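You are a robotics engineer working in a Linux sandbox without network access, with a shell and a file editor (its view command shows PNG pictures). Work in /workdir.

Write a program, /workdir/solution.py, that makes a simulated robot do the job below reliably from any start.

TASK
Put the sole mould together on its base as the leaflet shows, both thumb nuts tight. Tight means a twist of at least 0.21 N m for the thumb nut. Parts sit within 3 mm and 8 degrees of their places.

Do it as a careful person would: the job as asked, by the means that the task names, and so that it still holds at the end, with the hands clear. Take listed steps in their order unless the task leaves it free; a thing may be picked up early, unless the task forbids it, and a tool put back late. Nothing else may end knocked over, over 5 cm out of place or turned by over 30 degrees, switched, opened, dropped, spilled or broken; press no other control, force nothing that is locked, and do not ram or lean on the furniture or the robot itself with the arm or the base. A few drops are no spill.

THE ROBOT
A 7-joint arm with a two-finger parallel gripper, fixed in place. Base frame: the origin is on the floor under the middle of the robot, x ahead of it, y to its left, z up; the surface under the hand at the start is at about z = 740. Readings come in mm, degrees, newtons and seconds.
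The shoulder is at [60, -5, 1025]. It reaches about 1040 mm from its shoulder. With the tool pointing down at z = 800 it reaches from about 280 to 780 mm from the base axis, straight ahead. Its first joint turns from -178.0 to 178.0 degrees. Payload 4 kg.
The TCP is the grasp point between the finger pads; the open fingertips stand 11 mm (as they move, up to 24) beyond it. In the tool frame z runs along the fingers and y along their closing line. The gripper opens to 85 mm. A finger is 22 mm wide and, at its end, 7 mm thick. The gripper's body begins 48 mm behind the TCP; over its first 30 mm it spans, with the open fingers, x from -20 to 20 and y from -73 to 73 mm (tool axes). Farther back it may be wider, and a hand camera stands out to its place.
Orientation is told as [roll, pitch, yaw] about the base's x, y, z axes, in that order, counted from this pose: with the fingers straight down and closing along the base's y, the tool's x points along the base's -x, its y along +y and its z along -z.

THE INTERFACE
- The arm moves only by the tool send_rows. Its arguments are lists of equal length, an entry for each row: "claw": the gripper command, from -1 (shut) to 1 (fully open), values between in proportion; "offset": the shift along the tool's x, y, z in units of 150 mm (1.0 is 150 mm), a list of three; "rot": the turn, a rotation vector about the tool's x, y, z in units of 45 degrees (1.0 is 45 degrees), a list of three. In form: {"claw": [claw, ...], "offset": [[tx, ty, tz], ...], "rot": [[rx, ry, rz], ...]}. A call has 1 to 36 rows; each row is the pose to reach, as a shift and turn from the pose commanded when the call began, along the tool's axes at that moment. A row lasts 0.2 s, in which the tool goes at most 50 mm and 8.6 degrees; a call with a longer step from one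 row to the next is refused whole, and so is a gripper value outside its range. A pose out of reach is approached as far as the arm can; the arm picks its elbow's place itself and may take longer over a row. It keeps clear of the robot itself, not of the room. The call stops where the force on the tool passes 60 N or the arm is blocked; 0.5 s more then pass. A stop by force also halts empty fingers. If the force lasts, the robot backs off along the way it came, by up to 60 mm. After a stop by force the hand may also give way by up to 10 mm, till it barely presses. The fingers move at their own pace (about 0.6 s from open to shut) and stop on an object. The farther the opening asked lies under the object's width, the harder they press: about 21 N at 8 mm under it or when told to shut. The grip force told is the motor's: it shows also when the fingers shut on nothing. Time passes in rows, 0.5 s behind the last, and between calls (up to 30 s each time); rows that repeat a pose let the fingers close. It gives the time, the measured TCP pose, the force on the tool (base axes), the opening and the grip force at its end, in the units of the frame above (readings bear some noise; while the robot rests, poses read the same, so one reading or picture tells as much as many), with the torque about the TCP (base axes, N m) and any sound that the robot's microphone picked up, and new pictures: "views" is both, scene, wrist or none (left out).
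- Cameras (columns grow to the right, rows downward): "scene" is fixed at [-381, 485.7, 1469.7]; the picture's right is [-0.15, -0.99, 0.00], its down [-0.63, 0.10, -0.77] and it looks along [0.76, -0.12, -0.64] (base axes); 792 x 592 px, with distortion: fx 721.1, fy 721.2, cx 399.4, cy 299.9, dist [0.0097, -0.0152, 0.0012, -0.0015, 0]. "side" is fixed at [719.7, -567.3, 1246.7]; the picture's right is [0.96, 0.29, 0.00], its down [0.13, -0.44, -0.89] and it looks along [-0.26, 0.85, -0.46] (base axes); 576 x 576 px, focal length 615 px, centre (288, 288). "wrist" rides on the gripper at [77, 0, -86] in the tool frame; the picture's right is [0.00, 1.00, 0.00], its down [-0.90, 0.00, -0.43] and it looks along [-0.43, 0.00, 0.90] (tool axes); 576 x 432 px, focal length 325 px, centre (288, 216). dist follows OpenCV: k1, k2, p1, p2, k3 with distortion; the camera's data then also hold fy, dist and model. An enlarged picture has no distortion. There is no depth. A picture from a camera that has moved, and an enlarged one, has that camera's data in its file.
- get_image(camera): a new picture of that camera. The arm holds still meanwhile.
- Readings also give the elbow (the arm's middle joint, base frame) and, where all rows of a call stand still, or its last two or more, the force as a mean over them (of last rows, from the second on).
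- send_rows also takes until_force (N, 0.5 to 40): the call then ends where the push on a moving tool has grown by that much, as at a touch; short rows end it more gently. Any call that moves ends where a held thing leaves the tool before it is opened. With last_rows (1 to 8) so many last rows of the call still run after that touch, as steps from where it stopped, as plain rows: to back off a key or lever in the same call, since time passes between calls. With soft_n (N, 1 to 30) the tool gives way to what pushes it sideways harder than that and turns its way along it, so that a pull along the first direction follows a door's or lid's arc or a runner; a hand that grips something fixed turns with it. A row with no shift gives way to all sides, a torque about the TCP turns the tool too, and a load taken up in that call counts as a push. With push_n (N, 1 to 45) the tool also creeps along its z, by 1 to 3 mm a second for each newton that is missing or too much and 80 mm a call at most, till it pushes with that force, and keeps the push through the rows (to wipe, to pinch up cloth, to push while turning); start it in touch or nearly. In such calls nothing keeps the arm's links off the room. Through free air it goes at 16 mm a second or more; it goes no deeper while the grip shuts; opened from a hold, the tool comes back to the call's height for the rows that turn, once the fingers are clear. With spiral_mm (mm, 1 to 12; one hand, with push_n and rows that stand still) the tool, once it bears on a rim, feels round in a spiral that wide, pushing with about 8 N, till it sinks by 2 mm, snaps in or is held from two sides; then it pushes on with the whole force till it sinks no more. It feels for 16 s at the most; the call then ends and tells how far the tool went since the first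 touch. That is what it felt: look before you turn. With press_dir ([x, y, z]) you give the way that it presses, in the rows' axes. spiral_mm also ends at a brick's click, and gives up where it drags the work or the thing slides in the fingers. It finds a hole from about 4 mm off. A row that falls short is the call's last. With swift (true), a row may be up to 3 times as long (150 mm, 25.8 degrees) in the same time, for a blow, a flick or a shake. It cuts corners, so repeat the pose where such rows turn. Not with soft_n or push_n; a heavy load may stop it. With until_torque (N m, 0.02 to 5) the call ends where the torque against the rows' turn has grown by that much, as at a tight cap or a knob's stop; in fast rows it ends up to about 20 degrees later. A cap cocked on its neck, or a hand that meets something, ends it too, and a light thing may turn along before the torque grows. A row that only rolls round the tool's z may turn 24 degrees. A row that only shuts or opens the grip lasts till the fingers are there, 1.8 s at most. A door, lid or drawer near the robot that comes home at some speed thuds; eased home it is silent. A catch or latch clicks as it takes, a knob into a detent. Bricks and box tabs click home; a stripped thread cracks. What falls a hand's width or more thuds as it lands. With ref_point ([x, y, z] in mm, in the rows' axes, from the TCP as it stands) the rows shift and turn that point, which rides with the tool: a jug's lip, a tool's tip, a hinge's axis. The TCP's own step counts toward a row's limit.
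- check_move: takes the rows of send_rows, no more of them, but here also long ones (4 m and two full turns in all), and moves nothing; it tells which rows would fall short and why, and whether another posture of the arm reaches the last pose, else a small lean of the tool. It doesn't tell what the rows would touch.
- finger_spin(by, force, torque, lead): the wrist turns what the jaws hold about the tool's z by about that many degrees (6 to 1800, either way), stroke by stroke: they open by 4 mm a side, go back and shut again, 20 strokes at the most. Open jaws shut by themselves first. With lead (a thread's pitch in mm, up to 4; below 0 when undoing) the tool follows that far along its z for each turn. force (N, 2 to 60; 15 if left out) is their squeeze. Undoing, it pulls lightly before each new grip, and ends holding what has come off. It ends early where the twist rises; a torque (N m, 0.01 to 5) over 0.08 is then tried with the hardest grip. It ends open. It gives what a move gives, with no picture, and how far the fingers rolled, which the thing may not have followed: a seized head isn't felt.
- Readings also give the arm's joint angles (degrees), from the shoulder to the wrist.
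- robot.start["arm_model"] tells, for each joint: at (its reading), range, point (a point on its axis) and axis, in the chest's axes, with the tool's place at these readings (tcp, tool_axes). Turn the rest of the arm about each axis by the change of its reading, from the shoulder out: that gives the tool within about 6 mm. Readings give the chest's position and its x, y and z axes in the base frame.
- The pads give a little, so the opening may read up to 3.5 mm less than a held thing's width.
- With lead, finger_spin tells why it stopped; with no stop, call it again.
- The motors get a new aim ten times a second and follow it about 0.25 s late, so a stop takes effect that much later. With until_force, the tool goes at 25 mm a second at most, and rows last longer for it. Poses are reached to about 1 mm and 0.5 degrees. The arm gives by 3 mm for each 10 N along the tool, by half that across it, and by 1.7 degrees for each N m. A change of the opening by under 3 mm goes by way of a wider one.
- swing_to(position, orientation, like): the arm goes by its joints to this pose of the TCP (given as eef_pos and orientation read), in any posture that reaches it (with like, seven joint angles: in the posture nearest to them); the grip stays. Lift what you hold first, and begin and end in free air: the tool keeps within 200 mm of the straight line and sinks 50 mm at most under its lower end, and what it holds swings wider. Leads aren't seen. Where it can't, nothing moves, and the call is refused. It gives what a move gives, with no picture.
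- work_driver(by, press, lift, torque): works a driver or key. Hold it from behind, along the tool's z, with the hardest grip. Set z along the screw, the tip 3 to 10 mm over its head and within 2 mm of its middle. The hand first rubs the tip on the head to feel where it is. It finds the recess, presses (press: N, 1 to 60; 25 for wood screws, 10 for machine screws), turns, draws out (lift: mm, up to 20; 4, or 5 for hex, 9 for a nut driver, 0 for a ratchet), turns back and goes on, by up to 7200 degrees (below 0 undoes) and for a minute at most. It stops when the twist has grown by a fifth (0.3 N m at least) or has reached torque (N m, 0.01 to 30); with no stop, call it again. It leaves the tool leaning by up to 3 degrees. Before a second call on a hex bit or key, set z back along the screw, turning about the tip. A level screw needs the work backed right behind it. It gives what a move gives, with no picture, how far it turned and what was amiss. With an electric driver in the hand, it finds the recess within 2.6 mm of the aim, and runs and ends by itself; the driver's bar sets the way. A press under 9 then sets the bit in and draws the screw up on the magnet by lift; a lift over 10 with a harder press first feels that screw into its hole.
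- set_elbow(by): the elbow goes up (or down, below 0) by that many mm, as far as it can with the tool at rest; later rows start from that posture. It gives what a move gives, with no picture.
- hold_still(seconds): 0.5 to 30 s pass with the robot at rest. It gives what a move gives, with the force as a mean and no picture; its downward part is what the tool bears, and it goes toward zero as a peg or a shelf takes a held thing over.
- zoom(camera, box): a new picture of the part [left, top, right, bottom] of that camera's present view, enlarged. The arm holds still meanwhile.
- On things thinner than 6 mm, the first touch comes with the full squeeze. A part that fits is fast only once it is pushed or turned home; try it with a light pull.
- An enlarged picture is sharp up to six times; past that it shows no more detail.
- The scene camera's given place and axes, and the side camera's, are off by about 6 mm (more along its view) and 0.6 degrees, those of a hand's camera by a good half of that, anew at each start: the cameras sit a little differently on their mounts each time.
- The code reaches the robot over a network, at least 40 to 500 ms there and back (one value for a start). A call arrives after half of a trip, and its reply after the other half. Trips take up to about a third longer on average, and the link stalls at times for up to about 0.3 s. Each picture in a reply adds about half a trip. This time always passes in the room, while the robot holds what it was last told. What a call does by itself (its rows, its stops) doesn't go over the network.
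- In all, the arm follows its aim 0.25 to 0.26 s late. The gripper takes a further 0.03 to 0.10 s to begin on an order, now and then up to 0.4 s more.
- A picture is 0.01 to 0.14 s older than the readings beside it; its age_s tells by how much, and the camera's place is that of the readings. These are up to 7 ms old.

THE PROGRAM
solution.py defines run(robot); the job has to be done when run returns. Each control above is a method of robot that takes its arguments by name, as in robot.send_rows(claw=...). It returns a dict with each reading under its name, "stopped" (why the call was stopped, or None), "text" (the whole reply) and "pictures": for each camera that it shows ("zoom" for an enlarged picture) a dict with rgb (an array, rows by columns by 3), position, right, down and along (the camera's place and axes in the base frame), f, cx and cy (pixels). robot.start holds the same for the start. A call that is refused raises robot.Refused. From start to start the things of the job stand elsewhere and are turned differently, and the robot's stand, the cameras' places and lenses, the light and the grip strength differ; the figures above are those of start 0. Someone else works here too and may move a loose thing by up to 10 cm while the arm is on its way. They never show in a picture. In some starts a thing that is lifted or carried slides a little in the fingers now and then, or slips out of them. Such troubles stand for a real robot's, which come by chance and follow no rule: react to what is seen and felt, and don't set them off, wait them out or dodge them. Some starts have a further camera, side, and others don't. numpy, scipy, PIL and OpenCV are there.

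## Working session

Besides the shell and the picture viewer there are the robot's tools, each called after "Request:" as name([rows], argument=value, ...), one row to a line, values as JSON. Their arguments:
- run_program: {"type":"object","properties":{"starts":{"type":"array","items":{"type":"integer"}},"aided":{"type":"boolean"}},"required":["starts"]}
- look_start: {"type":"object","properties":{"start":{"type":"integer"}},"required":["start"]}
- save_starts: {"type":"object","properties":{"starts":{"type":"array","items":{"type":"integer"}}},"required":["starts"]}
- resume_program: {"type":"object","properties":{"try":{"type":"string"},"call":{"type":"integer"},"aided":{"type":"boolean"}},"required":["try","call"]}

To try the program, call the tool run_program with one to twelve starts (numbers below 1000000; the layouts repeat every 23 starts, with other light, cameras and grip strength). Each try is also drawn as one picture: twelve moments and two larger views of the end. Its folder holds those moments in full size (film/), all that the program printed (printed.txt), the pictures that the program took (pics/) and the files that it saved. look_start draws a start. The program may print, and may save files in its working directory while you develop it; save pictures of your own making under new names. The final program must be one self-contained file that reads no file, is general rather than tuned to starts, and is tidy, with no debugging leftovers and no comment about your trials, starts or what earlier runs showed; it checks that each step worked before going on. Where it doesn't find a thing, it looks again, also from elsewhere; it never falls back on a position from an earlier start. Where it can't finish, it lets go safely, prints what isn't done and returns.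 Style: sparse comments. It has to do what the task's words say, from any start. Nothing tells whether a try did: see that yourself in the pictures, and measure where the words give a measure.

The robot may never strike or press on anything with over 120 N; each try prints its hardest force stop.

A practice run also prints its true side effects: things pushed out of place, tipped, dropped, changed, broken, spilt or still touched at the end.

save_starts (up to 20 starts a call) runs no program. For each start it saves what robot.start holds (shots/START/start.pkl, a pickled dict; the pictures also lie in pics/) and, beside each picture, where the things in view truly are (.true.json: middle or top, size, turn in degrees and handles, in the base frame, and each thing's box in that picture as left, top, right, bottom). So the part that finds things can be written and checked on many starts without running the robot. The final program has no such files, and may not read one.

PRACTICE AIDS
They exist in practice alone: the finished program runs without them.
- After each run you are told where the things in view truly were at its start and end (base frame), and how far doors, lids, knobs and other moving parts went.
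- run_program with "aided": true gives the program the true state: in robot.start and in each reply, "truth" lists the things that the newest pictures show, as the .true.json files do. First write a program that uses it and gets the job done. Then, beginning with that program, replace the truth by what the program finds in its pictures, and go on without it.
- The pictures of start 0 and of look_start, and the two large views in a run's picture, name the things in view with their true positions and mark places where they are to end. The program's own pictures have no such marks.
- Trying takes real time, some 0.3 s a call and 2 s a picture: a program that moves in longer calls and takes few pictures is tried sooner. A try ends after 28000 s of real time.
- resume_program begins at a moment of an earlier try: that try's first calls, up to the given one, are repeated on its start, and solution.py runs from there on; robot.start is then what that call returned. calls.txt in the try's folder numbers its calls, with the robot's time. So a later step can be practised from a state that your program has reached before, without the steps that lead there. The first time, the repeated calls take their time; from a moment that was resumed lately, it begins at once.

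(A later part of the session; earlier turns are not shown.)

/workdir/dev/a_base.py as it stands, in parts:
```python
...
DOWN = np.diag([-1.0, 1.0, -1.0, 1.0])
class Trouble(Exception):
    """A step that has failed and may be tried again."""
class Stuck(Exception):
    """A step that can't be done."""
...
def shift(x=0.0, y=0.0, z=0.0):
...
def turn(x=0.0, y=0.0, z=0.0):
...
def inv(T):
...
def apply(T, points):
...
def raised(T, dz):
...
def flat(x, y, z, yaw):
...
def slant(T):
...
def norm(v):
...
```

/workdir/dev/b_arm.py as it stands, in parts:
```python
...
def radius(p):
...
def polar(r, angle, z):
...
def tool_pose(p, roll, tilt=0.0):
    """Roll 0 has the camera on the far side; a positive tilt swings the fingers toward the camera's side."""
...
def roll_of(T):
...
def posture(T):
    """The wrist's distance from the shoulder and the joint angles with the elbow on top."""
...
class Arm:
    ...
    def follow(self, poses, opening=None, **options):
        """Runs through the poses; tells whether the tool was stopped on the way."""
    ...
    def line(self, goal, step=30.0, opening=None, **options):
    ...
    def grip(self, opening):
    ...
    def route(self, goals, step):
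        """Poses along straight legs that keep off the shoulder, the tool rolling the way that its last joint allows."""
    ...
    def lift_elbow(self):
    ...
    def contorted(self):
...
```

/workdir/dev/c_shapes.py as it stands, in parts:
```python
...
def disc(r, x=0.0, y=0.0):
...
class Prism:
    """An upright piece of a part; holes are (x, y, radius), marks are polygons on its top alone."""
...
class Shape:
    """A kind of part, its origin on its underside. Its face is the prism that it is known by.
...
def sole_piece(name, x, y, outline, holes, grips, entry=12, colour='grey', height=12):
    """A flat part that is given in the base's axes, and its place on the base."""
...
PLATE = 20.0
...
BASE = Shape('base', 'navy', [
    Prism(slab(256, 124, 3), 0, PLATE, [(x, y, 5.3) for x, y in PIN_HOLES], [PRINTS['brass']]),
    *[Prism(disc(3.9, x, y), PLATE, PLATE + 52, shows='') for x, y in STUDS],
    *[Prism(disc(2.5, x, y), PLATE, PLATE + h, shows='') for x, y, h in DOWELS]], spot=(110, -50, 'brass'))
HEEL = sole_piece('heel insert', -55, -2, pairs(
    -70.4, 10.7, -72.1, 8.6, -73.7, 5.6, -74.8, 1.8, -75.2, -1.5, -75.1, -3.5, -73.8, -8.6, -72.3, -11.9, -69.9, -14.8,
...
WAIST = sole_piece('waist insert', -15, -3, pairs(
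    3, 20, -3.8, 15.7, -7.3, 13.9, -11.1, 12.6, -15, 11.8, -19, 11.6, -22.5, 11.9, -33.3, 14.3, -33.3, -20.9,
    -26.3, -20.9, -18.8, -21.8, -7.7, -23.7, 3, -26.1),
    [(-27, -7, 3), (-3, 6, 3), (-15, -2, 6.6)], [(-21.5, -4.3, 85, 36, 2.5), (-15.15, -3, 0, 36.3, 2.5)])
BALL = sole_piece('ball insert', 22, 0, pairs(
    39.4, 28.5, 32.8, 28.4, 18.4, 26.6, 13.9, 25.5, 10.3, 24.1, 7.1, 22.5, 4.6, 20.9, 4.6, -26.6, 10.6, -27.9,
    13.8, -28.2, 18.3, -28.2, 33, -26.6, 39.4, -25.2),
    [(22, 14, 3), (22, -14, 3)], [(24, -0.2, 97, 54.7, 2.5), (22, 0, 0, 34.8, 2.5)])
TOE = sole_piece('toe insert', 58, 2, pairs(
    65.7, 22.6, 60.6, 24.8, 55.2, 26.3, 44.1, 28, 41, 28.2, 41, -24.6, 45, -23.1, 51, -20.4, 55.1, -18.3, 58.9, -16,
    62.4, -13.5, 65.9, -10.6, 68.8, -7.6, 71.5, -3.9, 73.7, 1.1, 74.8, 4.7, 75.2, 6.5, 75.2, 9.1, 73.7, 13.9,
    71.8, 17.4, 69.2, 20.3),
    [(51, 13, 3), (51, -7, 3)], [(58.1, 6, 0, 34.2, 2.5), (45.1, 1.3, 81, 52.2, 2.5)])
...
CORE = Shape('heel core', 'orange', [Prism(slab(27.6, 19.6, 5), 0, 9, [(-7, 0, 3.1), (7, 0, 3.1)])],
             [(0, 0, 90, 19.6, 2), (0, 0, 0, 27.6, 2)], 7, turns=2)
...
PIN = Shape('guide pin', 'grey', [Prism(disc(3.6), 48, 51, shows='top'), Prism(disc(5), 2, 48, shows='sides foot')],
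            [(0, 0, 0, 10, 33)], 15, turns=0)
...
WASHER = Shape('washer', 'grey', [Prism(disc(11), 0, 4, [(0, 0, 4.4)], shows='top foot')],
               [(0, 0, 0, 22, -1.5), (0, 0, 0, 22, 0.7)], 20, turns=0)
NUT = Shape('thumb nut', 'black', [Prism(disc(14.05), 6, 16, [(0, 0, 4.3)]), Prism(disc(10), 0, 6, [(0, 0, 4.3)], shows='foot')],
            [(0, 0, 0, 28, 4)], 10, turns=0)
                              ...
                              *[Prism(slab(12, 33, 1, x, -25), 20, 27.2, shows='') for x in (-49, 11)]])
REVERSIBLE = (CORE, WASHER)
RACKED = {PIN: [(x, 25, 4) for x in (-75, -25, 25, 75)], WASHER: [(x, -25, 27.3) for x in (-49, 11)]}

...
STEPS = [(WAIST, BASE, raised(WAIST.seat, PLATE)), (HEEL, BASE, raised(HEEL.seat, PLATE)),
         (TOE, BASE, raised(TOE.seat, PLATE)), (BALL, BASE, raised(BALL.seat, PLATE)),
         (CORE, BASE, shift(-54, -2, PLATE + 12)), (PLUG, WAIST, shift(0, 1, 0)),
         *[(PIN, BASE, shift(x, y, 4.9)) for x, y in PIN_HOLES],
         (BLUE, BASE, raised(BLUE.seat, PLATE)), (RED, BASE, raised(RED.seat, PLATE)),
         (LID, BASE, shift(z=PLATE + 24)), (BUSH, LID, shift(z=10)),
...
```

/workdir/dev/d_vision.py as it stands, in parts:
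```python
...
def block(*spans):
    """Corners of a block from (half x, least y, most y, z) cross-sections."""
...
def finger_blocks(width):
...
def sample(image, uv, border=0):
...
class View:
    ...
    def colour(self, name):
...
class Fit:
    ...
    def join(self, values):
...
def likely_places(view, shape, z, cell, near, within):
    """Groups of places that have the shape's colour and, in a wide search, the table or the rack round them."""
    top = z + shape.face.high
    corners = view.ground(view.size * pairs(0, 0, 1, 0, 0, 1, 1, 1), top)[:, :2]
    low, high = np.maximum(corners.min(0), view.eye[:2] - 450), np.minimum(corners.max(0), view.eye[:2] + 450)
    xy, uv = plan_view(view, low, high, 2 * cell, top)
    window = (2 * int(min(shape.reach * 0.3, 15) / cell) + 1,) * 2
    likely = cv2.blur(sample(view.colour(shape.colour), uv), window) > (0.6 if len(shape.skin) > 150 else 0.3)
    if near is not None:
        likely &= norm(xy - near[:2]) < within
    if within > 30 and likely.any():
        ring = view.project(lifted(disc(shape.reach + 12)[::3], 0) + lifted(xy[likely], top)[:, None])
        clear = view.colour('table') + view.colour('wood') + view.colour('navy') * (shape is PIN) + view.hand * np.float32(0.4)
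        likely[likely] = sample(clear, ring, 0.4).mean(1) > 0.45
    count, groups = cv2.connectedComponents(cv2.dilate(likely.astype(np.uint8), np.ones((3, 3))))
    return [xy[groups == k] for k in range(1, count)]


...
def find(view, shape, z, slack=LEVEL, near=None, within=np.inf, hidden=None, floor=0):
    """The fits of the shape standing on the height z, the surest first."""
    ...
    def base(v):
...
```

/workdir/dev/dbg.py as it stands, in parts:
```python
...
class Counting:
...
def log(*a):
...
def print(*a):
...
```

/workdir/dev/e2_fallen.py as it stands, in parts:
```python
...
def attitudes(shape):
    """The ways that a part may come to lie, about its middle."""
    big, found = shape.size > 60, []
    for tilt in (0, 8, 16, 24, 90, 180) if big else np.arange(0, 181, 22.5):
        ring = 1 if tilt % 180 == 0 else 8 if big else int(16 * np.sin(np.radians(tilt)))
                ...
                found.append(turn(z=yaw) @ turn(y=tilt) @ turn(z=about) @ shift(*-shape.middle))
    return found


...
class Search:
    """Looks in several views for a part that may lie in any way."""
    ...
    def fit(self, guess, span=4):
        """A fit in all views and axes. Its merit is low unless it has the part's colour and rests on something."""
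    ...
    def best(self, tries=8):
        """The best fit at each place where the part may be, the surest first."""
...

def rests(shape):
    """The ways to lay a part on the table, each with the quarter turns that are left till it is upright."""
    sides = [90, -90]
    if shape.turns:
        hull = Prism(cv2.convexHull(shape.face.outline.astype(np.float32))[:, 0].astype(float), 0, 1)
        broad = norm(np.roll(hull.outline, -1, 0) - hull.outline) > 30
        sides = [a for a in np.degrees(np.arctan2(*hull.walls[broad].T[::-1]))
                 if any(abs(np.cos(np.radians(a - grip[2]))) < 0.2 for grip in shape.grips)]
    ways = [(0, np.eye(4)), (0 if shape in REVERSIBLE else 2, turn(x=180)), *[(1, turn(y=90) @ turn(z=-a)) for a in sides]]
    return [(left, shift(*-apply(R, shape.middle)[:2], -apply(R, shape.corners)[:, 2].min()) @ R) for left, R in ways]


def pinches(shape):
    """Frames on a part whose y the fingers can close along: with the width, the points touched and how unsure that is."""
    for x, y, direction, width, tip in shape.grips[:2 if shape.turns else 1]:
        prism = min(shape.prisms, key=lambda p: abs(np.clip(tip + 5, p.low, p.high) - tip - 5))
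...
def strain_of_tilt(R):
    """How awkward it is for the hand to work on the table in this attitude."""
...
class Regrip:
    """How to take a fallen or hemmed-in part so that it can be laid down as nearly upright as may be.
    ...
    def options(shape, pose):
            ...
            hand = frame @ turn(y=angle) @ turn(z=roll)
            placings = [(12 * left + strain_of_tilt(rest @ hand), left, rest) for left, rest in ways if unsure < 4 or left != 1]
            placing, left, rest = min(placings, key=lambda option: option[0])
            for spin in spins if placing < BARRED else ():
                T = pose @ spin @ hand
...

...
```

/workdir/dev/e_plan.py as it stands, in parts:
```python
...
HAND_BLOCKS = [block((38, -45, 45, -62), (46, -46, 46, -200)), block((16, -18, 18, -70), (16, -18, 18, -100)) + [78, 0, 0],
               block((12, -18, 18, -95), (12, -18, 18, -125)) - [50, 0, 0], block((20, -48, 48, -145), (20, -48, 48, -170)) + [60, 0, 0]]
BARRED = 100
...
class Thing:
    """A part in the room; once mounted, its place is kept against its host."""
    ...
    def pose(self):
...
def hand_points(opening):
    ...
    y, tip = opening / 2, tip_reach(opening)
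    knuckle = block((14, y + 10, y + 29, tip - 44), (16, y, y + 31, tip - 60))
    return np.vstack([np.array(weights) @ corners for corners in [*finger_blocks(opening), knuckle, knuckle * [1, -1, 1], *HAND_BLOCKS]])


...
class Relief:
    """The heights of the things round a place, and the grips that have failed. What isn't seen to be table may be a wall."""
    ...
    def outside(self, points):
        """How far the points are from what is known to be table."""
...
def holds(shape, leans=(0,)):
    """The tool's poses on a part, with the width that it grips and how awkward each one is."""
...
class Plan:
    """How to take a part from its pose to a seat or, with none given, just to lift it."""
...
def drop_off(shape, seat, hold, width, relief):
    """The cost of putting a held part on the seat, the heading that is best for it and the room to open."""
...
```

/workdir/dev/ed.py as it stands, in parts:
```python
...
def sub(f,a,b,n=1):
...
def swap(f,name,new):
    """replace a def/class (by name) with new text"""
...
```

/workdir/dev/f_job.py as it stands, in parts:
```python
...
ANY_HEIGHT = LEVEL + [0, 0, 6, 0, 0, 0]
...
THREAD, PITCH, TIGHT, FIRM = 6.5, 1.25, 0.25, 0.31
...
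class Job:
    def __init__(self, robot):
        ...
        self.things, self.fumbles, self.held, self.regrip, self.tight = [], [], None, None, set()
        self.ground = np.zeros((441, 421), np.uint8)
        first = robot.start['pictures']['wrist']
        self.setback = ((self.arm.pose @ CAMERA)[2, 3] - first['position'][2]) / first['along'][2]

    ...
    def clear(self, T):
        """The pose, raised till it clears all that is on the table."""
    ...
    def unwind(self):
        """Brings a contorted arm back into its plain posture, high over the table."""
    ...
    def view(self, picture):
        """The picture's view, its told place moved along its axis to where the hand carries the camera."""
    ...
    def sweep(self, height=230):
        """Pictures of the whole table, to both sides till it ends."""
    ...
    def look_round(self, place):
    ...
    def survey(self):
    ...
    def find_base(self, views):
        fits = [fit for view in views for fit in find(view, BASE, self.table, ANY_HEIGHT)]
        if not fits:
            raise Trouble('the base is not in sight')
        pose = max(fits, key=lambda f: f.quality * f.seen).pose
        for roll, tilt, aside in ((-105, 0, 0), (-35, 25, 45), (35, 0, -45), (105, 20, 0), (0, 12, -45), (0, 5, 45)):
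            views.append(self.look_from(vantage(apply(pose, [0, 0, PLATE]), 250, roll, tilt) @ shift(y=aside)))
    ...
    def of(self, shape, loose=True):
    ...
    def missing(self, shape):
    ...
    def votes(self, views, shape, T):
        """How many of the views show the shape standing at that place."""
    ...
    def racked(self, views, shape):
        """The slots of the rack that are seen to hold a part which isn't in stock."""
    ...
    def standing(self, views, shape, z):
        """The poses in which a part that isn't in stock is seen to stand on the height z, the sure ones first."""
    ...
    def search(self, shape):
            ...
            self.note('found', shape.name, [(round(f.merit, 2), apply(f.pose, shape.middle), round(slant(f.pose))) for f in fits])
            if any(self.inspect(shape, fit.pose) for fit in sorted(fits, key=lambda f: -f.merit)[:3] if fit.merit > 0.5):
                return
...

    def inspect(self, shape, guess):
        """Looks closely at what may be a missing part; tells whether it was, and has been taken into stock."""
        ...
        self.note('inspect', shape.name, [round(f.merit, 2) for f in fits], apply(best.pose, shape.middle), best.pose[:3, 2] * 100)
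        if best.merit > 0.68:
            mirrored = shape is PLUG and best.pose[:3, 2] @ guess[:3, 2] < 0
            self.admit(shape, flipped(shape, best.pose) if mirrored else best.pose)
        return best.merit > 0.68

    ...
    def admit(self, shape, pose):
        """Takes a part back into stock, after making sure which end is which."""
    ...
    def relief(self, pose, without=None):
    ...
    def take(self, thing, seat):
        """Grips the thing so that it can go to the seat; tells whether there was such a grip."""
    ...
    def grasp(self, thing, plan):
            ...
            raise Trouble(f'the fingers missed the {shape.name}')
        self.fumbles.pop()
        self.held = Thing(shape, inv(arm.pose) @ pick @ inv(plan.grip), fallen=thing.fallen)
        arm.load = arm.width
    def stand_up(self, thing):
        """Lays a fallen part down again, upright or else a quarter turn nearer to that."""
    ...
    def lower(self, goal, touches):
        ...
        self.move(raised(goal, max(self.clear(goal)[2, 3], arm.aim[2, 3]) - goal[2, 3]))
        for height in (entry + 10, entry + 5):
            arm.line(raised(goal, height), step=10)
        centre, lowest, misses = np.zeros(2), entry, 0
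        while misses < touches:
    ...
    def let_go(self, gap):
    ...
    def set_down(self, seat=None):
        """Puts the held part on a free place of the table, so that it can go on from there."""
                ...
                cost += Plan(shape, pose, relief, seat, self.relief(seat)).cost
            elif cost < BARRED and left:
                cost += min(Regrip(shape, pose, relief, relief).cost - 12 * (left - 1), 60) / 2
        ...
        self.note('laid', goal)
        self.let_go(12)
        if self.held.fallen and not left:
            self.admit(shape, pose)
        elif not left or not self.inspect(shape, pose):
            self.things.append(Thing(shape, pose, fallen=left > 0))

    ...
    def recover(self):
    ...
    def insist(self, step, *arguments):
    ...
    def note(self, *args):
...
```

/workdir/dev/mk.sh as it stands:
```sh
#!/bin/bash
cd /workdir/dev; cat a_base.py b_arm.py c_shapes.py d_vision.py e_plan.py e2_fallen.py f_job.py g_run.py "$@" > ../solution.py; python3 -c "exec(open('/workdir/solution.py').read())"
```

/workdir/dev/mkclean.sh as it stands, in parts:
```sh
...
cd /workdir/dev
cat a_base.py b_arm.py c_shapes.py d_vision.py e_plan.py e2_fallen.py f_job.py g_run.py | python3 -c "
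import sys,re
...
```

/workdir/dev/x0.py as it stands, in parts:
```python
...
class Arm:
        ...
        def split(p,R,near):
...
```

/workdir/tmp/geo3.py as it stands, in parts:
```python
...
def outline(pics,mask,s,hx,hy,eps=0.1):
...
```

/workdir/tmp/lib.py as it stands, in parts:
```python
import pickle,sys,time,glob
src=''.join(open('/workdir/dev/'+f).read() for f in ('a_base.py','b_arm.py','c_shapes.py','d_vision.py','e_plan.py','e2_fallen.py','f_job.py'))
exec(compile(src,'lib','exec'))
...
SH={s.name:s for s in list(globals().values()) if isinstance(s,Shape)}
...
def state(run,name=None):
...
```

View /workdir/tmp/o.png

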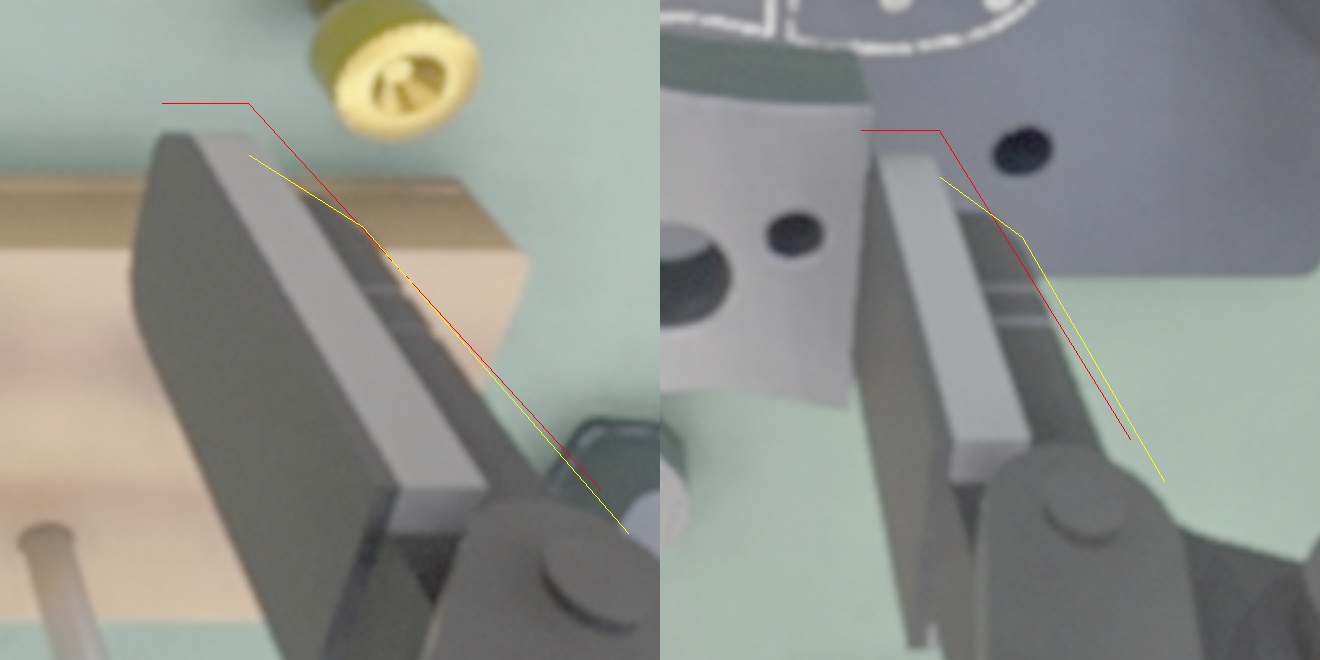

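```bash
cd /workdir/dev; mkdir -p old9; cp *.py old9/; cat ed.py; cat > /tmp/x.py <<'E'
from ed import *
sub('e_plan.py','''    return np.vstack([np.array(weights) @ corners for corners in [*finger_blocks(opening), knuckle, knuckle * [1, -1, 1], *HAND_BLOCKS]])''',
'''    rib = block((7, y + 7, y + 12, tip - 7), (7, y + 7, y + 14, tip - 38))
    blocks = [*finger_blocks(opening), *HAND_BLOCKS, *(b * [1, side, 1] for b in (knuckle, rib) for side in (1, -1))]
    return np.vstack([np.array(weights) @ corners for corners in blocks])''')
E
PYTHONPATH=. python3 /tmp/x.py; cd ../tmp; cat > s4.py <<'E'
import sys
from lib import *
new=hand_points
@lru_cache(None)
def old(o): return new(o)[:-180]
run=sys.argv[1]
for k,(shape,host,offset) in enumerate(STEPS):
    try: job=state(run,str(k) if k else '0')
    except Exception as e: break
    if not job.of(shape): continue
    thing=min(job.of(shape),key=lambda t:radius(t.pose[:3,3])); seat=job.of(host,False)[0].pose@raised(offset,THREAD*(shape is NUT))
    r=[]
    for hp in (old,new):
        import lib; lib.hand_points=hp
        p=Plan(shape,thing.pose,job.relief(thing.pose),seat,job.relief(seat,thing))
        r.append((round(p.cost,2),p.width,round(slant(p.grip@DOWN)),p.opening,drop_off(shape,seat,inv(p.grip),p.width,job.relief(seat))[2]))
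    if abs(r[0][0]-r[1][0])>0.3 or r[0][1:]!=r[1][1:]: print(run,k,shape.name,*[tuple(map(float,x)) for x in r])
E
ls -d ../runs/02[89]_* ../runs/033_* | xargs -n1 basename | OMP_NUM_THREADS=1 xargs -P 8 -n1 python3 s4.py 2>&1 | sort -k2,2n | cut -c1-150 > s4.txt; wc -l s4.txt; cut -d' ' -f2- s4.txt | sed -E 's/\([0-9.]+, /(/g' | sort | uniq -c | sort -k2,2n; nproc
```

```text
import re
def sub(f,a,b,n=1):
    s=open('/workdir/dev/'+f).read(); assert a in s,(f,a); open('/workdir/dev/'+f,'w').write(s.replace(a,b,n))
def swap(f,name,new):
    """replace a def/class (by name) with new text"""
    s=open('/workdir/dev/'+f).read()
    m=re.search(r'^( *)(def|class) '+name+r'\b.*?(?=^\1\S|^ {0,3}\S|\Z)' if False else r'^( *)(def|class) '+name+r'\b',s,re.M); assert m,name
    ind=len(m.group(1)); lines=s[m.start():].split('\n'); k=1
    while k<len(lines) and (not lines[k].strip() or len(lines[k])-len(lines[k].lstrip())>ind): k+=1
    while not lines[k-1].strip(): k-=1
    open('/workdir/dev/'+f,'w').write(s[:m.start()]+new.strip('\n')+'\n'+'\n'.join(lines[k:]))
4 s4.txt
      1 1 heel insert (38.4, 0.0, 46.4, 10.0) (38.4, 0.0, 54.4, 10.0)
      1 2 toe insert (52.2, 24.0, 68.2, 10.0) (52.2, 24.0, 60.2, 10.0)
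      1 2 toe insert (52.2, 24.0, 68.2, 10.0) (52.2, 24.0, 68.2, 10.0)
      1 4 heel core (19.6, 0.0, 35.6, 10.0) (27.6, 0.0, 43.6, 10.0)
2
```

```bash
cd /workdir/dev; cat > /tmp/x.py <<'E'
from ed import *
sub('c_shapes.py','''REVERSIBLE = (CORE, WASHER)
''','''INSERTS, REVERSIBLE = (HEEL, WAIST, BALL, TOE), (CORE, WASHER)
''')
sub('c_shapes.py','''HEEL = sole_piece(''','''ANY_BASE = Shape('base', 'navy', BASE.prisms, face=-1)
HEEL = sole_piece(''')
swap('e2_fallen.py','rests','''
def rests(shape):
    """The ways to lay a part on the table, each with the quarter turns that are left till it is upright."""
    sides, leaning = [90, -90], []
    if shape.turns:
        hull = Prism(cv2.convexHull(shape.face.outline.astype(np.float32))[:, 0].astype(float), 0, 1)
        broad = norm(np.roll(hull.outline, -1, 0) - hull.outline) > 30
        sides = [a for a in np.degrees(np.arctan2(*hull.walls[broad].T[::-1]))
                 if any(abs(np.cos(np.radians(a - grip[2]))) < 0.2 for grip in shape.grips)] + [85] * (shape is TOE)
    if shape in INSERTS:
        leaning = [R for R in (turn(y=67) @ turn(z=a) for a in range(0, 360, 20)) if apply(R, shape.corners - shape.middle)[:, 2].min() < -18]
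    ways = [(0, np.eye(4)), (0 if shape in REVERSIBLE else 2, turn(x=180)), *[(1, turn(y=90) @ turn(z=-a)) for a in sides],
            *[(TIPPING, R) for R in leaning]]
    return [(left, shift(*-apply(R, shape.middle)[:2], -apply(R, shape.corners)[:, 2].min()) @ R) for left, R in ways]
''')
sub('e2_fallen.py','''@lru_cache(None)
def attitudes''','''# An insert that is let go leaning on its rim has this much of a quarter turn left, and tips over by itself.
TIPPING = 0.5


@lru_cache(None)
def attitudes''')
sub('e2_fallen.py','''            placings = [(12 * left + strain_of_tilt(rest @ hand), left, rest) for left, rest in ways if unsure < 4 or left != 1]
''','''            placings = [(12 * left + strain_of_tilt(rest @ hand), left, rest) for left, rest in ways
                        if (width == shape.height if left == TIPPING else unsure < 4 or left != 1)]
''')
sub('f_job.py','''            elif cost < BARRED and left:''','''            elif cost < BARRED and left >= 1:''')
sub('f_job.py','''        self.let_go(12)
        if self.held.fallen and not left:
            self.admit(shape, pose)
        elif not left or not self.inspect(shape, pose):
''','''        self.let_go(26 if left == TIPPING else 12)
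        if self.held.fallen and not left:
            self.admit(shape, pose)
        elif not left or left >= 1 and not self.inspect(shape, pose):
''')
E
PYTHONPATH=. python3 /tmp/x.py; cd ../tmp; cat > s5.py <<'E'
import sys
from lib import *
job=state('029_start30','0'); seat=job.base.pose@STEPS[0][2]
for g,w,a in holds(WAIST):
    if a<0.6: print(w,drop_off(WAIST,seat,inv(g),w,job.relief(seat))[0])
def stable(shape):
    pts=shape.corners-shape.middle; A=np.arange(360); h=np.array([(pts[:,:2]@[np.cos(a),np.sin(a)]).max() for a in np.radians(A)])
    return [int(a) for a in A if h[a]<=min(h[(a+k)%360] for k in range(-3,4))]
rng=np.random.default_rng(0)
off=np.zeros((441,421),np.float32)
for name in sys.argv[1:]:
    shape=[s for n,s in SH.items() if n.startswith(name)][0]
    for tag,R in [('flip',turn(x=180))]+[(a,turn(y=90)@turn(z=-a)) for a in stable(shape)]:
        res=[];t=time.time()
        for r,yaw in ((400,10),(400,100),(550,200),(550,290),(740,45),(740,135)):
            R0=shift(*-apply(R,shape.middle)[:2],-apply(R,shape.corners)[:,2].min())@R
            pose=flat(*polar(r,10,740),yaw+10)@R0; th=Thing(shape,pose)
            p=Regrip(shape,pose,Relief([th],pose[:3,3],740,off,[]),Relief([],pose[:3,3],740,off,[]))
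            res.append(f'{p.cost:5.1f} L{p.left} w{p.width:.0f}' if p.cost<1e3 else 'none')
        print(name,tag,' | '.join(res),round((time.time()-t)/6,1))
E
(OMP_NUM_THREADS=1 python3 s5.py toe "heel i" "heel c" > s5a.txt 2>&1 &  OMP_NUM_THREADS=1 python3 s5.py waist ball red blue lid > s5b.txt 2>&1; wait); cat s5a.txt s5b.txt
```

```text
36 0.2
36 0.22788729353379497
36.3 101.03920722951452
36.3 100.8
36 0.2
36 0.2789530862713077
toe flip  18.7 L1 w34 |  25.7 L2 w34 |  18.7 L1 w34 |  25.7 L2 w34 |  18.8 L1 w34 |  18.8 L1 w34 0.7
toe 17  10.0 L0 w49 |  10.1 L0 w49 |  11.5 L0.5 w12 |  10.0 L0 w49 |  12.0 L0.5 w12 |  10.2 L0 w49 0.6
toe 42  10.2 L0 w45 |  10.2 L0 w45 |  11.5 L0.5 w12 |  10.2 L0 w45 |  12.1 L0.5 w12 |  10.3 L0 w45 0.7
toe 57  10.2 L0 w39 |  10.8 L0 w39 |  11.5 L0.5 w12 |  10.8 L0 w39 |  12.0 L0.5 w12 |  10.4 L0 w39 0.6
toe 67  10.9 L0 w39 |  11.0 L0 w39 |  11.7 L0.5 w12 |  10.9 L0 w39 |  12.1 L0.5 w12 |  11.0 L0 w39 0.6
toe 180  10.0 L0 w50 |  10.0 L0 w50 |  12.1 L0.5 w12 |  10.0 L0 w50 |  12.1 L0.5 w12 |  10.1 L0 w50 0.6
toe 316   9.9 L0 w49 |   9.9 L0 w49 |  11.5 L0.5 w12 |   9.9 L0 w49 |  11.9 L0.5 w12 |  10.0 L0 w49 0.6
toe 324  10.8 L0 w53 |  10.8 L0 w53 |  11.6 L0.5 w12 |  10.8 L0 w53 |  12.1 L0.5 w12 |  10.9 L0 w53 0.6
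toe 336   8.2 L0 w52 |   8.4 L0 w52 |  11.5 L0.5 w12 |   8.2 L0 w52 |  11.9 L0.5 w12 |   8.4 L0 w52 0.6
heel i flip  25.7 L2 w38 |  18.4 L1 w38 |  25.7 L2 w38 |  18.0 L1 w38 |  18.5 L1 w38 |  26.8 L2 w38 0.6
heel i 0   5.7 L0 w38 |   5.8 L0 w38 |  11.4 L0.5 w12 |   5.7 L0 w38 |  12.1 L0.5 w12 |   5.9 L0 w38 0.5
heel i 98   7.1 L0 w40 |   7.2 L0 w40 |  11.5 L0.5 w12 |   7.7 L0 w40 |  12.0 L0.5 w12 |   7.2 L0 w40 0.6
heel i 164   9.0 L0 w38 |   8.4 L0 w38 |  11.6 L0.5 w12 |   8.7 L0 w38 |  12.1 L0.5 w12 |   8.6 L0 w38 0.6
heel i 173   6.9 L0 w38 |   6.9 L0 w38 |  11.6 L0.5 w12 |   6.9 L0 w38 |  11.9 L0.5 w12 |   7.0 L0 w38 0.6
heel i 195   8.5 L0 w38 |   9.0 L0 w38 |  11.6 L0.5 w12 |   8.3 L0 w38 |  11.9 L0.5 w12 |   8.4 L0 w38 0.6
heel i 258   8.8 L0 w40 |   8.8 L0 w40 |  11.5 L0.5 w12 |   9.4 L0 w40 |  12.0 L0.5 w12 |   9.0 L0 w40 0.6
heel i 265   6.6 L0 w40 |   6.6 L0 w40 |  11.6 L0.5 w12 |   6.6 L0 w40 |  12.1 L0.5 w12 |   6.7 L0 w40 0.7
heel c flip   2.3 L0 w28 |   2.3 L0 w28 |   2.3 L0 w28 |   2.3 L0 w28 |   3.5 L0 w28 |   3.5 L0 w28 0.6
heel c 0   6.6 L0 w20 |   6.6 L0 w20 |  23.2 L0 w27 |   6.6 L0 w20 |   6.8 L0 w20 |   6.8 L0 w20 0.5
heel c 90  18.3 L0 w29 |  18.3 L0 w29 |  20.9 L0 w29 |  18.3 L0 w29 |  18.4 L0 w29 |  18.4 L0 w29 0.9
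heel c 180   6.6 L0 w20 |   6.6 L0 w20 |  23.3 L0 w27 |   6.6 L0 w20 |   6.8 L0 w20 |   6.8 L0 w20 0.7
heel c 270  18.3 L0 w29 |  18.3 L0 w29 |  20.9 L0 w29 |  18.3 L0 w29 |  18.4 L0 w29 |  18.4 L0 w29 0.8
36 0.2
36 0.22788729353379497
36.3 101.03920722951452
36.3 100.8
36 0.2
36 0.2789530862713077
waist flip  19.4 L1 w36 |  18.5 L1 w36 |  19.3 L1 w36 |  18.6 L1 w36 |  18.6 L1 w36 |  19.6 L1 w36 0.7
waist 0   7.1 L0 w36 |   7.2 L0 w36 |  12.1 L0.5 w12 |   7.1 L0 w36 |  12.1 L0.5 w12 |   7.3 L0 w36 0.6
waist 99   7.8 L0 w36 |   8.0 L0 w36 |  11.4 L0.5 w12 |   7.8 L0 w36 |  12.0 L0.5 w12 |   8.0 L0 w36 0.6
waist 180   8.4 L0 w36 |   8.4 L0 w36 |  11.4 L0.5 w12 |   8.4 L0 w36 |  12.1 L0.5 w12 |   8.5 L0 w36 0.6
waist 262   7.6 L0 w36 |   7.6 L0 w36 |  11.5 L0.5 w12 |   7.6 L0 w36 |  12.1 L0.5 w12 |   7.6 L0 w36 0.6
ball flip  19.3 L1 w55 |  19.3 L1 w55 |  25.7 L2 w55 |  19.1 L1 w55 |  20.6 L1 w55 |  19.1 L1 w55 0.5
ball 0   8.0 L0 w55 |   8.1 L0 w55 |  11.4 L0.5 w12 |   8.0 L0 w55 |  12.1 L0.5 w12 |   8.2 L0 w55 0.5
ball 104   9.7 L0 w35 |   9.7 L0 w35 |  11.6 L0.5 w12 |   9.7 L0 w35 |  12.1 L0.5 w12 |  10.0 L0 w40 0.5
ball 111  11.2 L0 w50 |  11.2 L0 w50 |  11.7 L0.5 w12 |  11.2 L0 w50 |  12.0 L0.5 w12 |  11.3 L0 w50 0.5
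ball 180   6.9 L0 w55 |   6.9 L0 w55 |  11.4 L0.5 w12 |   6.9 L0 w55 |  12.1 L0.5 w12 |   7.1 L0 w55 0.5
ball 276   6.7 L0 w35 |   6.8 L0 w35 |  11.5 L0.5 w12 |   6.7 L0 w35 |  12.0 L0.5 w12 |   6.8 L0 w35 0.5
red flip  16.8 L1 w35 |  16.8 L1 w35 |  25.0 L2 w35 |  16.8 L1 w35 |  17.0 L1 w35 |  17.0 L1 w35 1.3
red 0  15.6 L1 w24 |  15.7 L1 w24 |  15.6 L1 w24 |  16.2 L1 w24 |  15.5 L1 w24 |  15.5 L1 w24 2.0
red 90  17.2 L1 w24 |  17.2 L1 w24 |  17.2 L1 w24 | 113.9 L0 w18 |  17.3 L1 w24 |  17.3 L1 w24 1.5
red 180  16.5 L1 w24 |  17.6 L1 w24 |  16.4 L1 w24 | 105.4 L0 w35 |  17.1 L1 w24 |  17.1 L1 w24 2.9
red 270  13.3 L0 w40 |  13.5 L0 w40 |  13.8 L0 w40 |  37.3 L2 w40 |  17.3 L1 w24 |  14.6 L0 w40 1.7
blue flip  16.8 L1 w19 |  16.8 L1 w19 |  18.4 L1 w19 |  16.8 L1 w19 |  17.0 L1 w19 |  17.0 L1 w19 1.8
blue 0  16.5 L1 w24 |  17.7 L1 w24 |  16.3 L1 w24 |  18.8 L0 w53 |  17.1 L1 w24 |  17.1 L1 w24 3.1
blue 90  13.3 L0 w31 |  13.3 L0 w31 |  17.2 L1 w24 |  13.3 L0 w31 |  17.3 L1 w24 |  17.3 L1 w24 1.9
blue 180  16.5 L1 w24 |  18.6 L0 w53 |  16.4 L1 w24 |  18.6 L0 w53 |  16.3 L1 w24 |  16.3 L1 w24 3.0
blue 270  17.2 L1 w24 |  17.2 L1 w24 |  17.2 L1 w24 | 113.9 L0 w21 |  17.3 L1 w24 |  17.3 L1 w24 1.7
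lid flip 117.9 L1 w60 | 117.9 L1 w60 | 117.9 L1 w60 | 117.9 L1 w32 | 118.0 L1 w32 | 118.0 L1 w32 0.4
lid 0 105.3 L0 w32 | 105.3 L0 w32 | 106.9 L0 w32 | 105.3 L0 w32 | 114.9 L1 w32 | 105.4 L0 w32 0.4
lid 90 105.3 L0 w60 | 105.3 L0 w60 | 113.7 L1 w60 | 105.3 L0 w60 | 114.6 L1 w60 | 105.4 L0 w60 0.4
lid 180 105.3 L0 w32 | 105.3 L0 w32 | 106.9 L0 w32 | 105.3 L0 w32 | 114.9 L1 w32 | 105.4 L0 w32 0.4
lid 270 105.3 L0 w60 | 105.3 L0 w60 | 113.7 L1 w60 | 105.3 L0 w60 | 114.6 L1 w60 | 105.4 L0 w60 0.3
```

```bash
cd /workdir/dev; cat > /tmp/x.py <<'E'
from ed import *
sub('e2_fallen.py','TIPPING = 0.5','TIPPING = 0.3')
sub('e2_fallen.py','''# An insert that is let go leaning on its rim has this much of a quarter turn left, and tips over by itself.
''','''# What counts as left to do, in quarter turns, for an insert that is let go leaning and tips over by itself.
''')
sub('d_vision.py','''    likely = cv2.blur(sample(view.colour(shape.colour), uv), window) > (0.6 if len(shape.skin) > 150 else 0.3)
''','''    broad = len(shape.skin) > 150
    likely = cv2.blur(sample(view.colour(shape.colour) + view.hand * np.float32(0.55 * broad), uv), window) > (0.6 if broad else 0.3)
''')
sub('f_job.py','''        if not fits:
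            raise Trouble('the base is not in sight')
        pose = max(fits, key=lambda f: f.quality * f.seen).pose
''','''        rough = fits or [fit for view in views for fit in find(view, ANY_BASE, self.table, ANY_HEIGHT)]
        if not rough:
            raise Trouble('the base is not in sight')
        pose = max(rough, key=lambda f: f.quality * f.seen).pose
''')
sub('c_shapes.py','''ANY_BASE = Shape('base', 'navy', BASE.prisms, face=-1)
''','''# The base where its brass mark, which tells the toe's end, is out of sight.
ANY_BASE = Shape('base', 'navy', BASE.prisms, face=-1)
''')
swap('f_job.py','move','''
    def way_to(self, goal):
        """A route clear of the table. Where the wrist would come straight on it, the fingers point down in between."""
        arm, step = self.arm, 24 if self.arm.load else 42
        start, end = ([self.clear(T)] * int(self.clear(T)[2, 3] > T[2, 3] + 1) for T in (arm.aim, goal))
        poses = arm.route([*start, *end, goal], step)
        bends = [posture(T)[1][5] for T in poses]
        if min(bends) < min(32, bends[0] - 8, bends[-1] - 8):
            upright = [self.clear(tool_pose(T[:3, 3], roll_of(T))) for T in (*(start or [arm.aim]), *(end or [goal]))]
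            return arm.route([*start, *upright, *end, goal], step)
        return poses

    def move(self, goal, opening=None):
        arm = self.arm
        for _ in range(3):
            if arm.contorted():
                self.unwind()
            short = arm.follow(self.way_to(goal), opening)
            if arm.reply['stopped']:
                raise Trouble('the arm was stopped on its way')
            arm.lift_elbow()
            if not short and (arm.load or not arm.contorted()):
                break
''')
sub('f_job.py','''        for height in (entry + 10, entry + 5):
            arm.line(raised(goal, height), step=10)
''','''        if any(arm.line(raised(goal, height), step=10) for height in (entry + 10, entry + 5)):
            raise Trouble(f'the hand does not get down to the seat of the {self.held.shape.name}')
''')
E
PYTHONPATH=. python3 /tmp/x.py; grep -h -B1 -A3 "out of reach" ../runs/029*/log.txt ../runs/028*/log.txt | grep -B3 " down " | cut -c1-200 | head -20; grep -c "out of reach" ../runs/029*/log.txt; cat e10.py e12.py
```

```text
../runs/029_start28/log.txt:0
../runs/029_start29/log.txt:0
../runs/029_start30/log.txt:0
../runs/029_start32/log.txt:0
../runs/029_start33/log.txt:0
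../runs/029_start36/log.txt:0
../runs/029_start40/log.txt:0
../runs/029_start42/log.txt:0
../runs/029_start46/log.txt:0
../runs/029_start48/log.txt:0
../runs/029_start61/log.txt:0
../runs/029_start70/log.txt:0
import traceback
SETS = [(5, 1, 6, 16), (6, 13, 3, 14), (16, 5, 10, 0), (13, 7, 2, 12), (14, 17, 5, 6), (4, 11, 13, 6)]
def truth_of(job, shape, place):
    T = job.robot._r.get_image(camera='wrist').get('truth', []) + job.robot._r.get_image(camera='scene').get('truth', [])
    c = [o for o in T if o['name'].split()[-1] == shape.name.split()[-1]]
    if not c: return None
    o = min(c, key=lambda o: norm(o['centre'][:2] - place[:2]))
    return o['centre'], 'tilt', o['tilt'], 'yaw', o['yaw']
def run(robot):
    job = Job(Counting(robot)); arm = job.arm
    job.survey()
    seed = int(abs(robot.start['eef_pos'][0]) * 10) + SEED
    rng = np.random.default_rng(seed)
    _admit = job.admit
    def admit(shape, pose):
        _admit(shape, pose); t = job.things[-1]; m = apply(t.pose, shape.middle)
        log('   admit', shape.name, m, 'slant', round(slant(t.pose)), 'fallen', t.fallen, 'TRUE', truth_of(job, shape, m))
    job.admit = admit
    def stand(shape):
        for _ in range(8):
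            if job.missing(shape): job.search(shape)
            f = [t for t in job.of(shape) if t.fallen]
            if not f: return
            job.stand_up(f[0])
        raise Stuck('rounds')
    for k in PICK(rng, seed):
        shape = STEPS[k][0]; t0 = time.time(); log('==', shape.name, round(t0 - T0))
        try:
            job.insist(job.fetch, shape, job.base.pose @ shift(z=40))
            a = arm.aim[:3, 3]; b = apply(job.base.pose, [rng.uniform(-70, 70), rng.uniform(-30, 30), 0])
            p = a + (b - a) * min(1, rng.uniform(0.0, 1.3)); p = polar(min(radius(p), 680), azimuth(p), 0)
            T = job.clear(tool_pose(p + [0, 0, 780], rng.choice([-80, 80]), rng.uniform(0, 40) if shape.reach < 50 else 0))
            job.move(T); arm.load = 0
            arm.follow([shift(*rng.normal(0, 8, 2)) @ T] * 3, 85)
            log('   dropped', p[:2], truth_of(job, shape, p))
            job.insist(stand, shape)
            m = apply(job.things[-1].pose, shape.middle)
            print('OK', shape.name, m[:2], truth_of(job, shape, m), round(time.time() - t0), 's')
        except SystemError:
            print('CAP'); break
        except Exception as e:
            print('FAIL', shape.name, repr(e)); log(traceback.format_exc()); arm.load = 0; arm.resync(); job.move(job.clear(arm.aim), 85)
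            if job.missing(shape): job.things.append(Thing(shape, shift(0, 0, 0), job.base)); job.things[-1].place = shift(0, 0, -500)
SEED = 0
PICK = lambda rng, seed: SETS[seed % len(SETS)]
def run(robot):
    arm = Arm(robot); arm.opening = 0
    print(robot.start['joint angles'], arm.pose[:3, 3], posture(arm.pose), roll_of(arm.pose))
    az = azimuth(arm.pose[:3, 3])
    arm.follow(arm.route([raised(arm.aim, 100)], 24))
    print(arm.reply['joint angles'], arm.pose[:3, 3])
    here = arm.pose.copy()
    for name, T in [('same', here)] + [((r, roll, tilt), tool_pose(polar(r, az, 1000), roll, tilt)) for tilt in (0, 20) for r in (480, 600) for roll in (0, -60, 60)]:
        try:
            arm.swing(T); print(name, 'ok', arm.reply['joint angles'], arm.reply['t'], arm.reply['text'][:300])
            if not arm.contorted(): break
        except robot.Refused as e:
            print(name, e)
```

```bash
cd /workdir/dev; cat > /tmp/x.py <<'E'
from ed import *
sub('f_job.py','''        if any(arm.line(raised(goal, height), step=10) for height in (entry + 10, entry + 5)):
''','''        for height in (entry + 10, entry + 5):
            arm.line(raised(goal, height), step=10)
        if norm(arm.pose[:3, 3] - raised(goal, height)[:3, 3]) > 10:
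''')
swap('f_job.py','search','''
    def lookouts(self):
        """Sets of views with the places that they cover: round the hand and its last grip, then the whole table."""
        hand, grip, base = (np.r_[T[:2, 3], self.table] for T in (self.arm.pose, self.last_grip, self.base.pose))
        table = sorted((polar(r, a, self.table) for r in (450, 700) for a in range(-100, 101, 25)), key=lambda p: norm(p - hand))
        for height, first, second in ((200, hand, grip), (250, base, hand)):
            for place in (first, second) if norm(first - second) > 100 else (first,):
                yield self.look_round(place), [place]
            yield self.sweep(height), table

    def search(self, shape):
        """Takes a missing part into stock, asking less of a find the longer it has looked."""
        for count, (views, areas) in enumerate(self.lookouts()):
            for pose in self.racked(views, shape):
                return self.things.append(Thing(shape, pose))
            fits = []
            for area in areas:
                near = [view for view in views if norm(view.eye[:2] - area[:2]) < 350]
                if len(near) > 1 and all(fit.merit < 0.82 for fit in fits):
                    fits += Search(near, shape, self.things, self.relief(shift(*area))).best()
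            self.note('found', shape.name, [(round(f.merit, 2), apply(f.pose, shape.middle), round(slant(f.pose))) for f in fits])
            bar = max(0.68 - 0.04 * count, 0.6)
            if any(self.inspect(shape, fit.pose, bar) for fit in sorted(fits, key=lambda f: -f.merit)[:3] if fit.merit > 0.5):
                return
            for z in (self.table, self.table + PLATE) if shape is PIN else (self.table,):
                for pose in islice((T for T in self.standing(views, shape, z) if self.votes(views, shape, T) > 1), 2):
                    if self.votes(self.look_round(pose[:3, 3]), shape, pose) > 1 + (shape is PIN):
                        return self.things.append(Thing(shape, pose)) if shape is PIN else self.admit(shape, pose)
        raise Stuck(f'the {shape.name} was not found')
''')
sub('f_job.py','def inspect(self, shape, guess):','def inspect(self, shape, guess, bar=0.68):')
sub('f_job.py','if best.merit > 0.68:','if best.merit > bar:')
sub('f_job.py','return best.merit > 0.68','return best.merit > bar')
sub('f_job.py','''        self.ground = np.zeros((441, 421), np.uint8)
''','''        self.ground, self.last_grip = np.zeros((441, 421), np.uint8), self.arm.pose
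''')
sub('f_job.py','''        self.fumbles.pop()
''','''        self.last_grip = self.fumbles.pop()
''')
E
PYTHONPATH=. python3 /tmp/x.py; cd ../runs; cat > /tmp/st.py <<'E'
import glob,re
for f in sorted(glob.glob('0[23]*/log.txt')):
    for l in open(f):
        m=re.match(r' *\d+ inspect v\d+ ([a-z ]+) ([\d. ]+) \[',l)
        if m:
            b=max(map(float,m.group(2).split()))
            if .56<b<=.68: print(f[:11],l.strip()[:130])
E
python3 /tmp/st.py
```

```text
026_start12 219 inspect v68 toe insert 0.68 0.42 0.18 0.07 0.00 [181.1 549.7 758.9] [-100.     0.1    0.8]
026_start7/ 87 inspect v29 waist insert 0.58 0.32 0.38 0.36 [349.2 370.3 757.7] [ 76.5 -64.4   0.1]
026_start9/ 74 inspect v26 waist insert 0.65 0.44 0.28 0.43 0.00 0.00 0.00 [501.  235.6 762.5] [ 46.4 -88.6   0.2]
033_start28 139 inspect v37 size plug 0.53 0.51 0.59 [471.  199.3 749.7] [-3.3 -5.1 99.8]
033_start30 169 inspect v66 toe insert 0.57 0.37 0.26 0.14 0.60 0.39 [652.3 253.6 760.5] [ -1.7 -92.1  38.9]
034_start50 461 inspect v139 guide pin 0.38 0.34 0.57 [ 231.1 -745.6  767.7] [-34.4  35.1 -87.1]
034_start52 687 inspect v165 toe insert 0.02 0.00 0.00 0.10 0.66 0.11 [586.3 -13.  772.2] [ 66.9  67.  -32.1]
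034_start54 268 inspect v76 guide pin 0.00 0.00 0.58 [786.9 503.1 745.5] [-72.   69.4  -0. ]
034_start54 318 inspect v101 guide pin 0.00 0.00 0.66 0.54 [811.5 479.3 745.9] [ 72.  -69.4  -0. ]
034_start54 324 inspect v104 guide pin 0.57 0.54 0.61 0.49 [557.7 723.5 745.1] [ 72.4 -68.9  -0.9]
034_start57 191 inspect v36 heel insert 0.61 0.64 0.37 0.36 0.65 [412.3 441.  759.2] [-29.2  95.6   0.7]
034_start57 224 inspect v52 heel insert 0.39 0.41 0.48 0.45 0.67 [412.4 441.  759.5] [-29.5  95.6   0.5]
034_start57 231 inspect v55 heel insert 0.40 0.42 0.40 0.41 0.66 [412.3 441.1 759.5] [-29.4  95.6   0.8]
034_start57 243 inspect v61 heel insert 0.67 0.65 0.40 0.39 0.67 [412.3 440.8 759.6] [-29.3  95.6   0.7]
034_start57 283 inspect v80 heel insert 0.41 0.36 0.32 0.34 0.62 [412.4 440.8 759.1] [-29.3  95.6   0.6]
034_start57 290 inspect v83 heel insert 0.43 0.38 0.43 0.37 0.64 [412.2 441.1 758.8] [-29.1  95.7   1.4]
```

```bash
cd /workdir/dev; cat > /tmp/x.py <<'E'
from ed import *
sub('f_job.py','''        """Takes a missing part into stock, asking less of a find the longer it has looked."""
        for count, (views, areas) in enumerate(self.lookouts()):''','''        """Looks for a missing part and takes it into stock."""
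        for views, areas in self.lookouts():''')
sub('f_job.py','''            bar = max(0.68 - 0.04 * count, 0.6)
''','')
sub('f_job.py','self.inspect(shape, fit.pose, bar)','self.inspect(shape, fit.pose)')
sub('f_job.py','def inspect(self, shape, guess, bar=0.68):','def inspect(self, shape, guess):')
sub('f_job.py','''        if best.merit > bar:
''','''        # Beside what isn't table, such as the leaflet with its pictures of the parts, a find has to be surer.
        amid = search.relief.outside(disc(shape.size + 25, *apply(best.pose, shape.middle)[:2])).max() < 5
        found = best.merit > (0.6 if amid else 0.68)
        if found:
''')
sub('f_job.py','return best.merit > bar','return found')
E
PYTHONPATH=. python3 /tmp/x.py; cat > e14.py <<'E'
import traceback
_rests = rests
MODE = [None]
def rests(shape):
    ways = _rests(shape)
    if MODE[0] is None: return ways
    return [(1 if left != TIPPING else left, R) for left, R in ways if left == MODE[0]]
_admit = Job.admit
def admit(self, shape, pose):
    _admit(self, shape, pose); t = self.things[-1]
    log('   admit', shape.name, apply(t.pose, shape.middle), 'slant', round(slant(t.pose)), 'fallen', t.fallen)
Job.admit = admit
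def run(robot):
    job = Job(Counting(robot)); job.survey()
    rng = np.random.default_rng(int(abs(robot.start['eef_pos'][0]) * 10))
    def once(shape):
        if job.missing(shape): job.search(shape)
        t = job.of(shape)[0]; t.fallen = True; job.stand_up(t)
    def right(shape):
        for _ in range(8):
            if job.missing(shape): job.search(shape)
            t = job.of(shape)[0]
            if not t.fallen: return
            job.stand_up(t)
        raise Stuck('rounds')
    for shape in [TOE] + list(rng.permutation([HEEL, WAIST, BALL])[:2]):
        for plan in ([1, TIPPING], [1, 2])[:1 + (shape is TOE)]:
            log('==', shape.name, plan, round(time.time() - T0))
            try:
                for MODE[0] in plan:
                    for _ in range(3):
                        if job.missing(shape): job.search(shape)
                        t = job.of(shape)[0]
                        if MODE[0] != 1 or Regrip(shape, t.pose, job.relief(t.pose), job.relief(t.pose, t)).cost < BARRED: break
                        job.take(t, job.base.pose); job.set_down(job.base.pose)
                    job.insist(once, shape)
                MODE[0] = None
                job.insist(right, shape)
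                print('OK', shape.name, plan)
            except SystemError:
                return
            except Exception as e:
                print('FAIL', shape.name, repr(e)); log(traceback.format_exc()); MODE[0] = None; job.recover()
E
./mk.sh dbg.py e14.py; cd ../tmp; OMP_NUM_THREADS=1 python3 s1.py | tail -13
```

```text
[455.58 476.59 739.95] 127.50104113336947
0 0.99 0.6 False 0.98 [(49, np.float64(351.7)), (1463, np.float64(2.7))] [(6, 0), (6, 180)] []
1 0.92 0.79 True 0.94 [(1418, np.float64(1.5))] [(3, 0), (3, 180)] [0.92]
4 0.89 0.47 False 0.93 [(1272, np.float64(1.9))] [(2, 0), (5, 180), (13, 0)] []
5 0.28 0.56 False 0.93 [(79, np.float64(353.9)), (1473, np.float64(2.0))] [(6, 0), (6, 180)] []
8 1.0 0.5 False 0.99 [(47, np.float64(346.4)), (1098, np.float64(1.7))] [(8, 0), (8, 180)] []
9 0.93 0.73 True 0.94 [(1359, np.float64(1.4))] [(4, 0), (4, 180)] [0.94]
12 0.92 0.3 False 0.91 [(1006, np.float64(2.0))] [(2, 0), (10, 5), (7, 180), (13, 0)] []
13 1.0 0.29 False 0.95 [(56, np.float64(347.9)), (992, np.float64(2.0))] [(4, 0), (8, 180), (15, 5)] []
16 0.94 0.73 False 0.97 [(1660, np.float64(2.0))] [(8, 0), (8, 180)] []
17 0.89 0.8 True 0.94 [(1451, np.float64(1.0))] [(3, 0), (3, 180)] [0.9]
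20 0.82 0.71 True 0.91 [(1500, np.float64(0.4))] [(5, 0), (5, 180)] [0.82]
21 0.96 0.99 True 0.95 [(49, np.float64(362.2)), (1763, np.float64(2.0))] [(7, 0), (7, 180)] [0.96]
```

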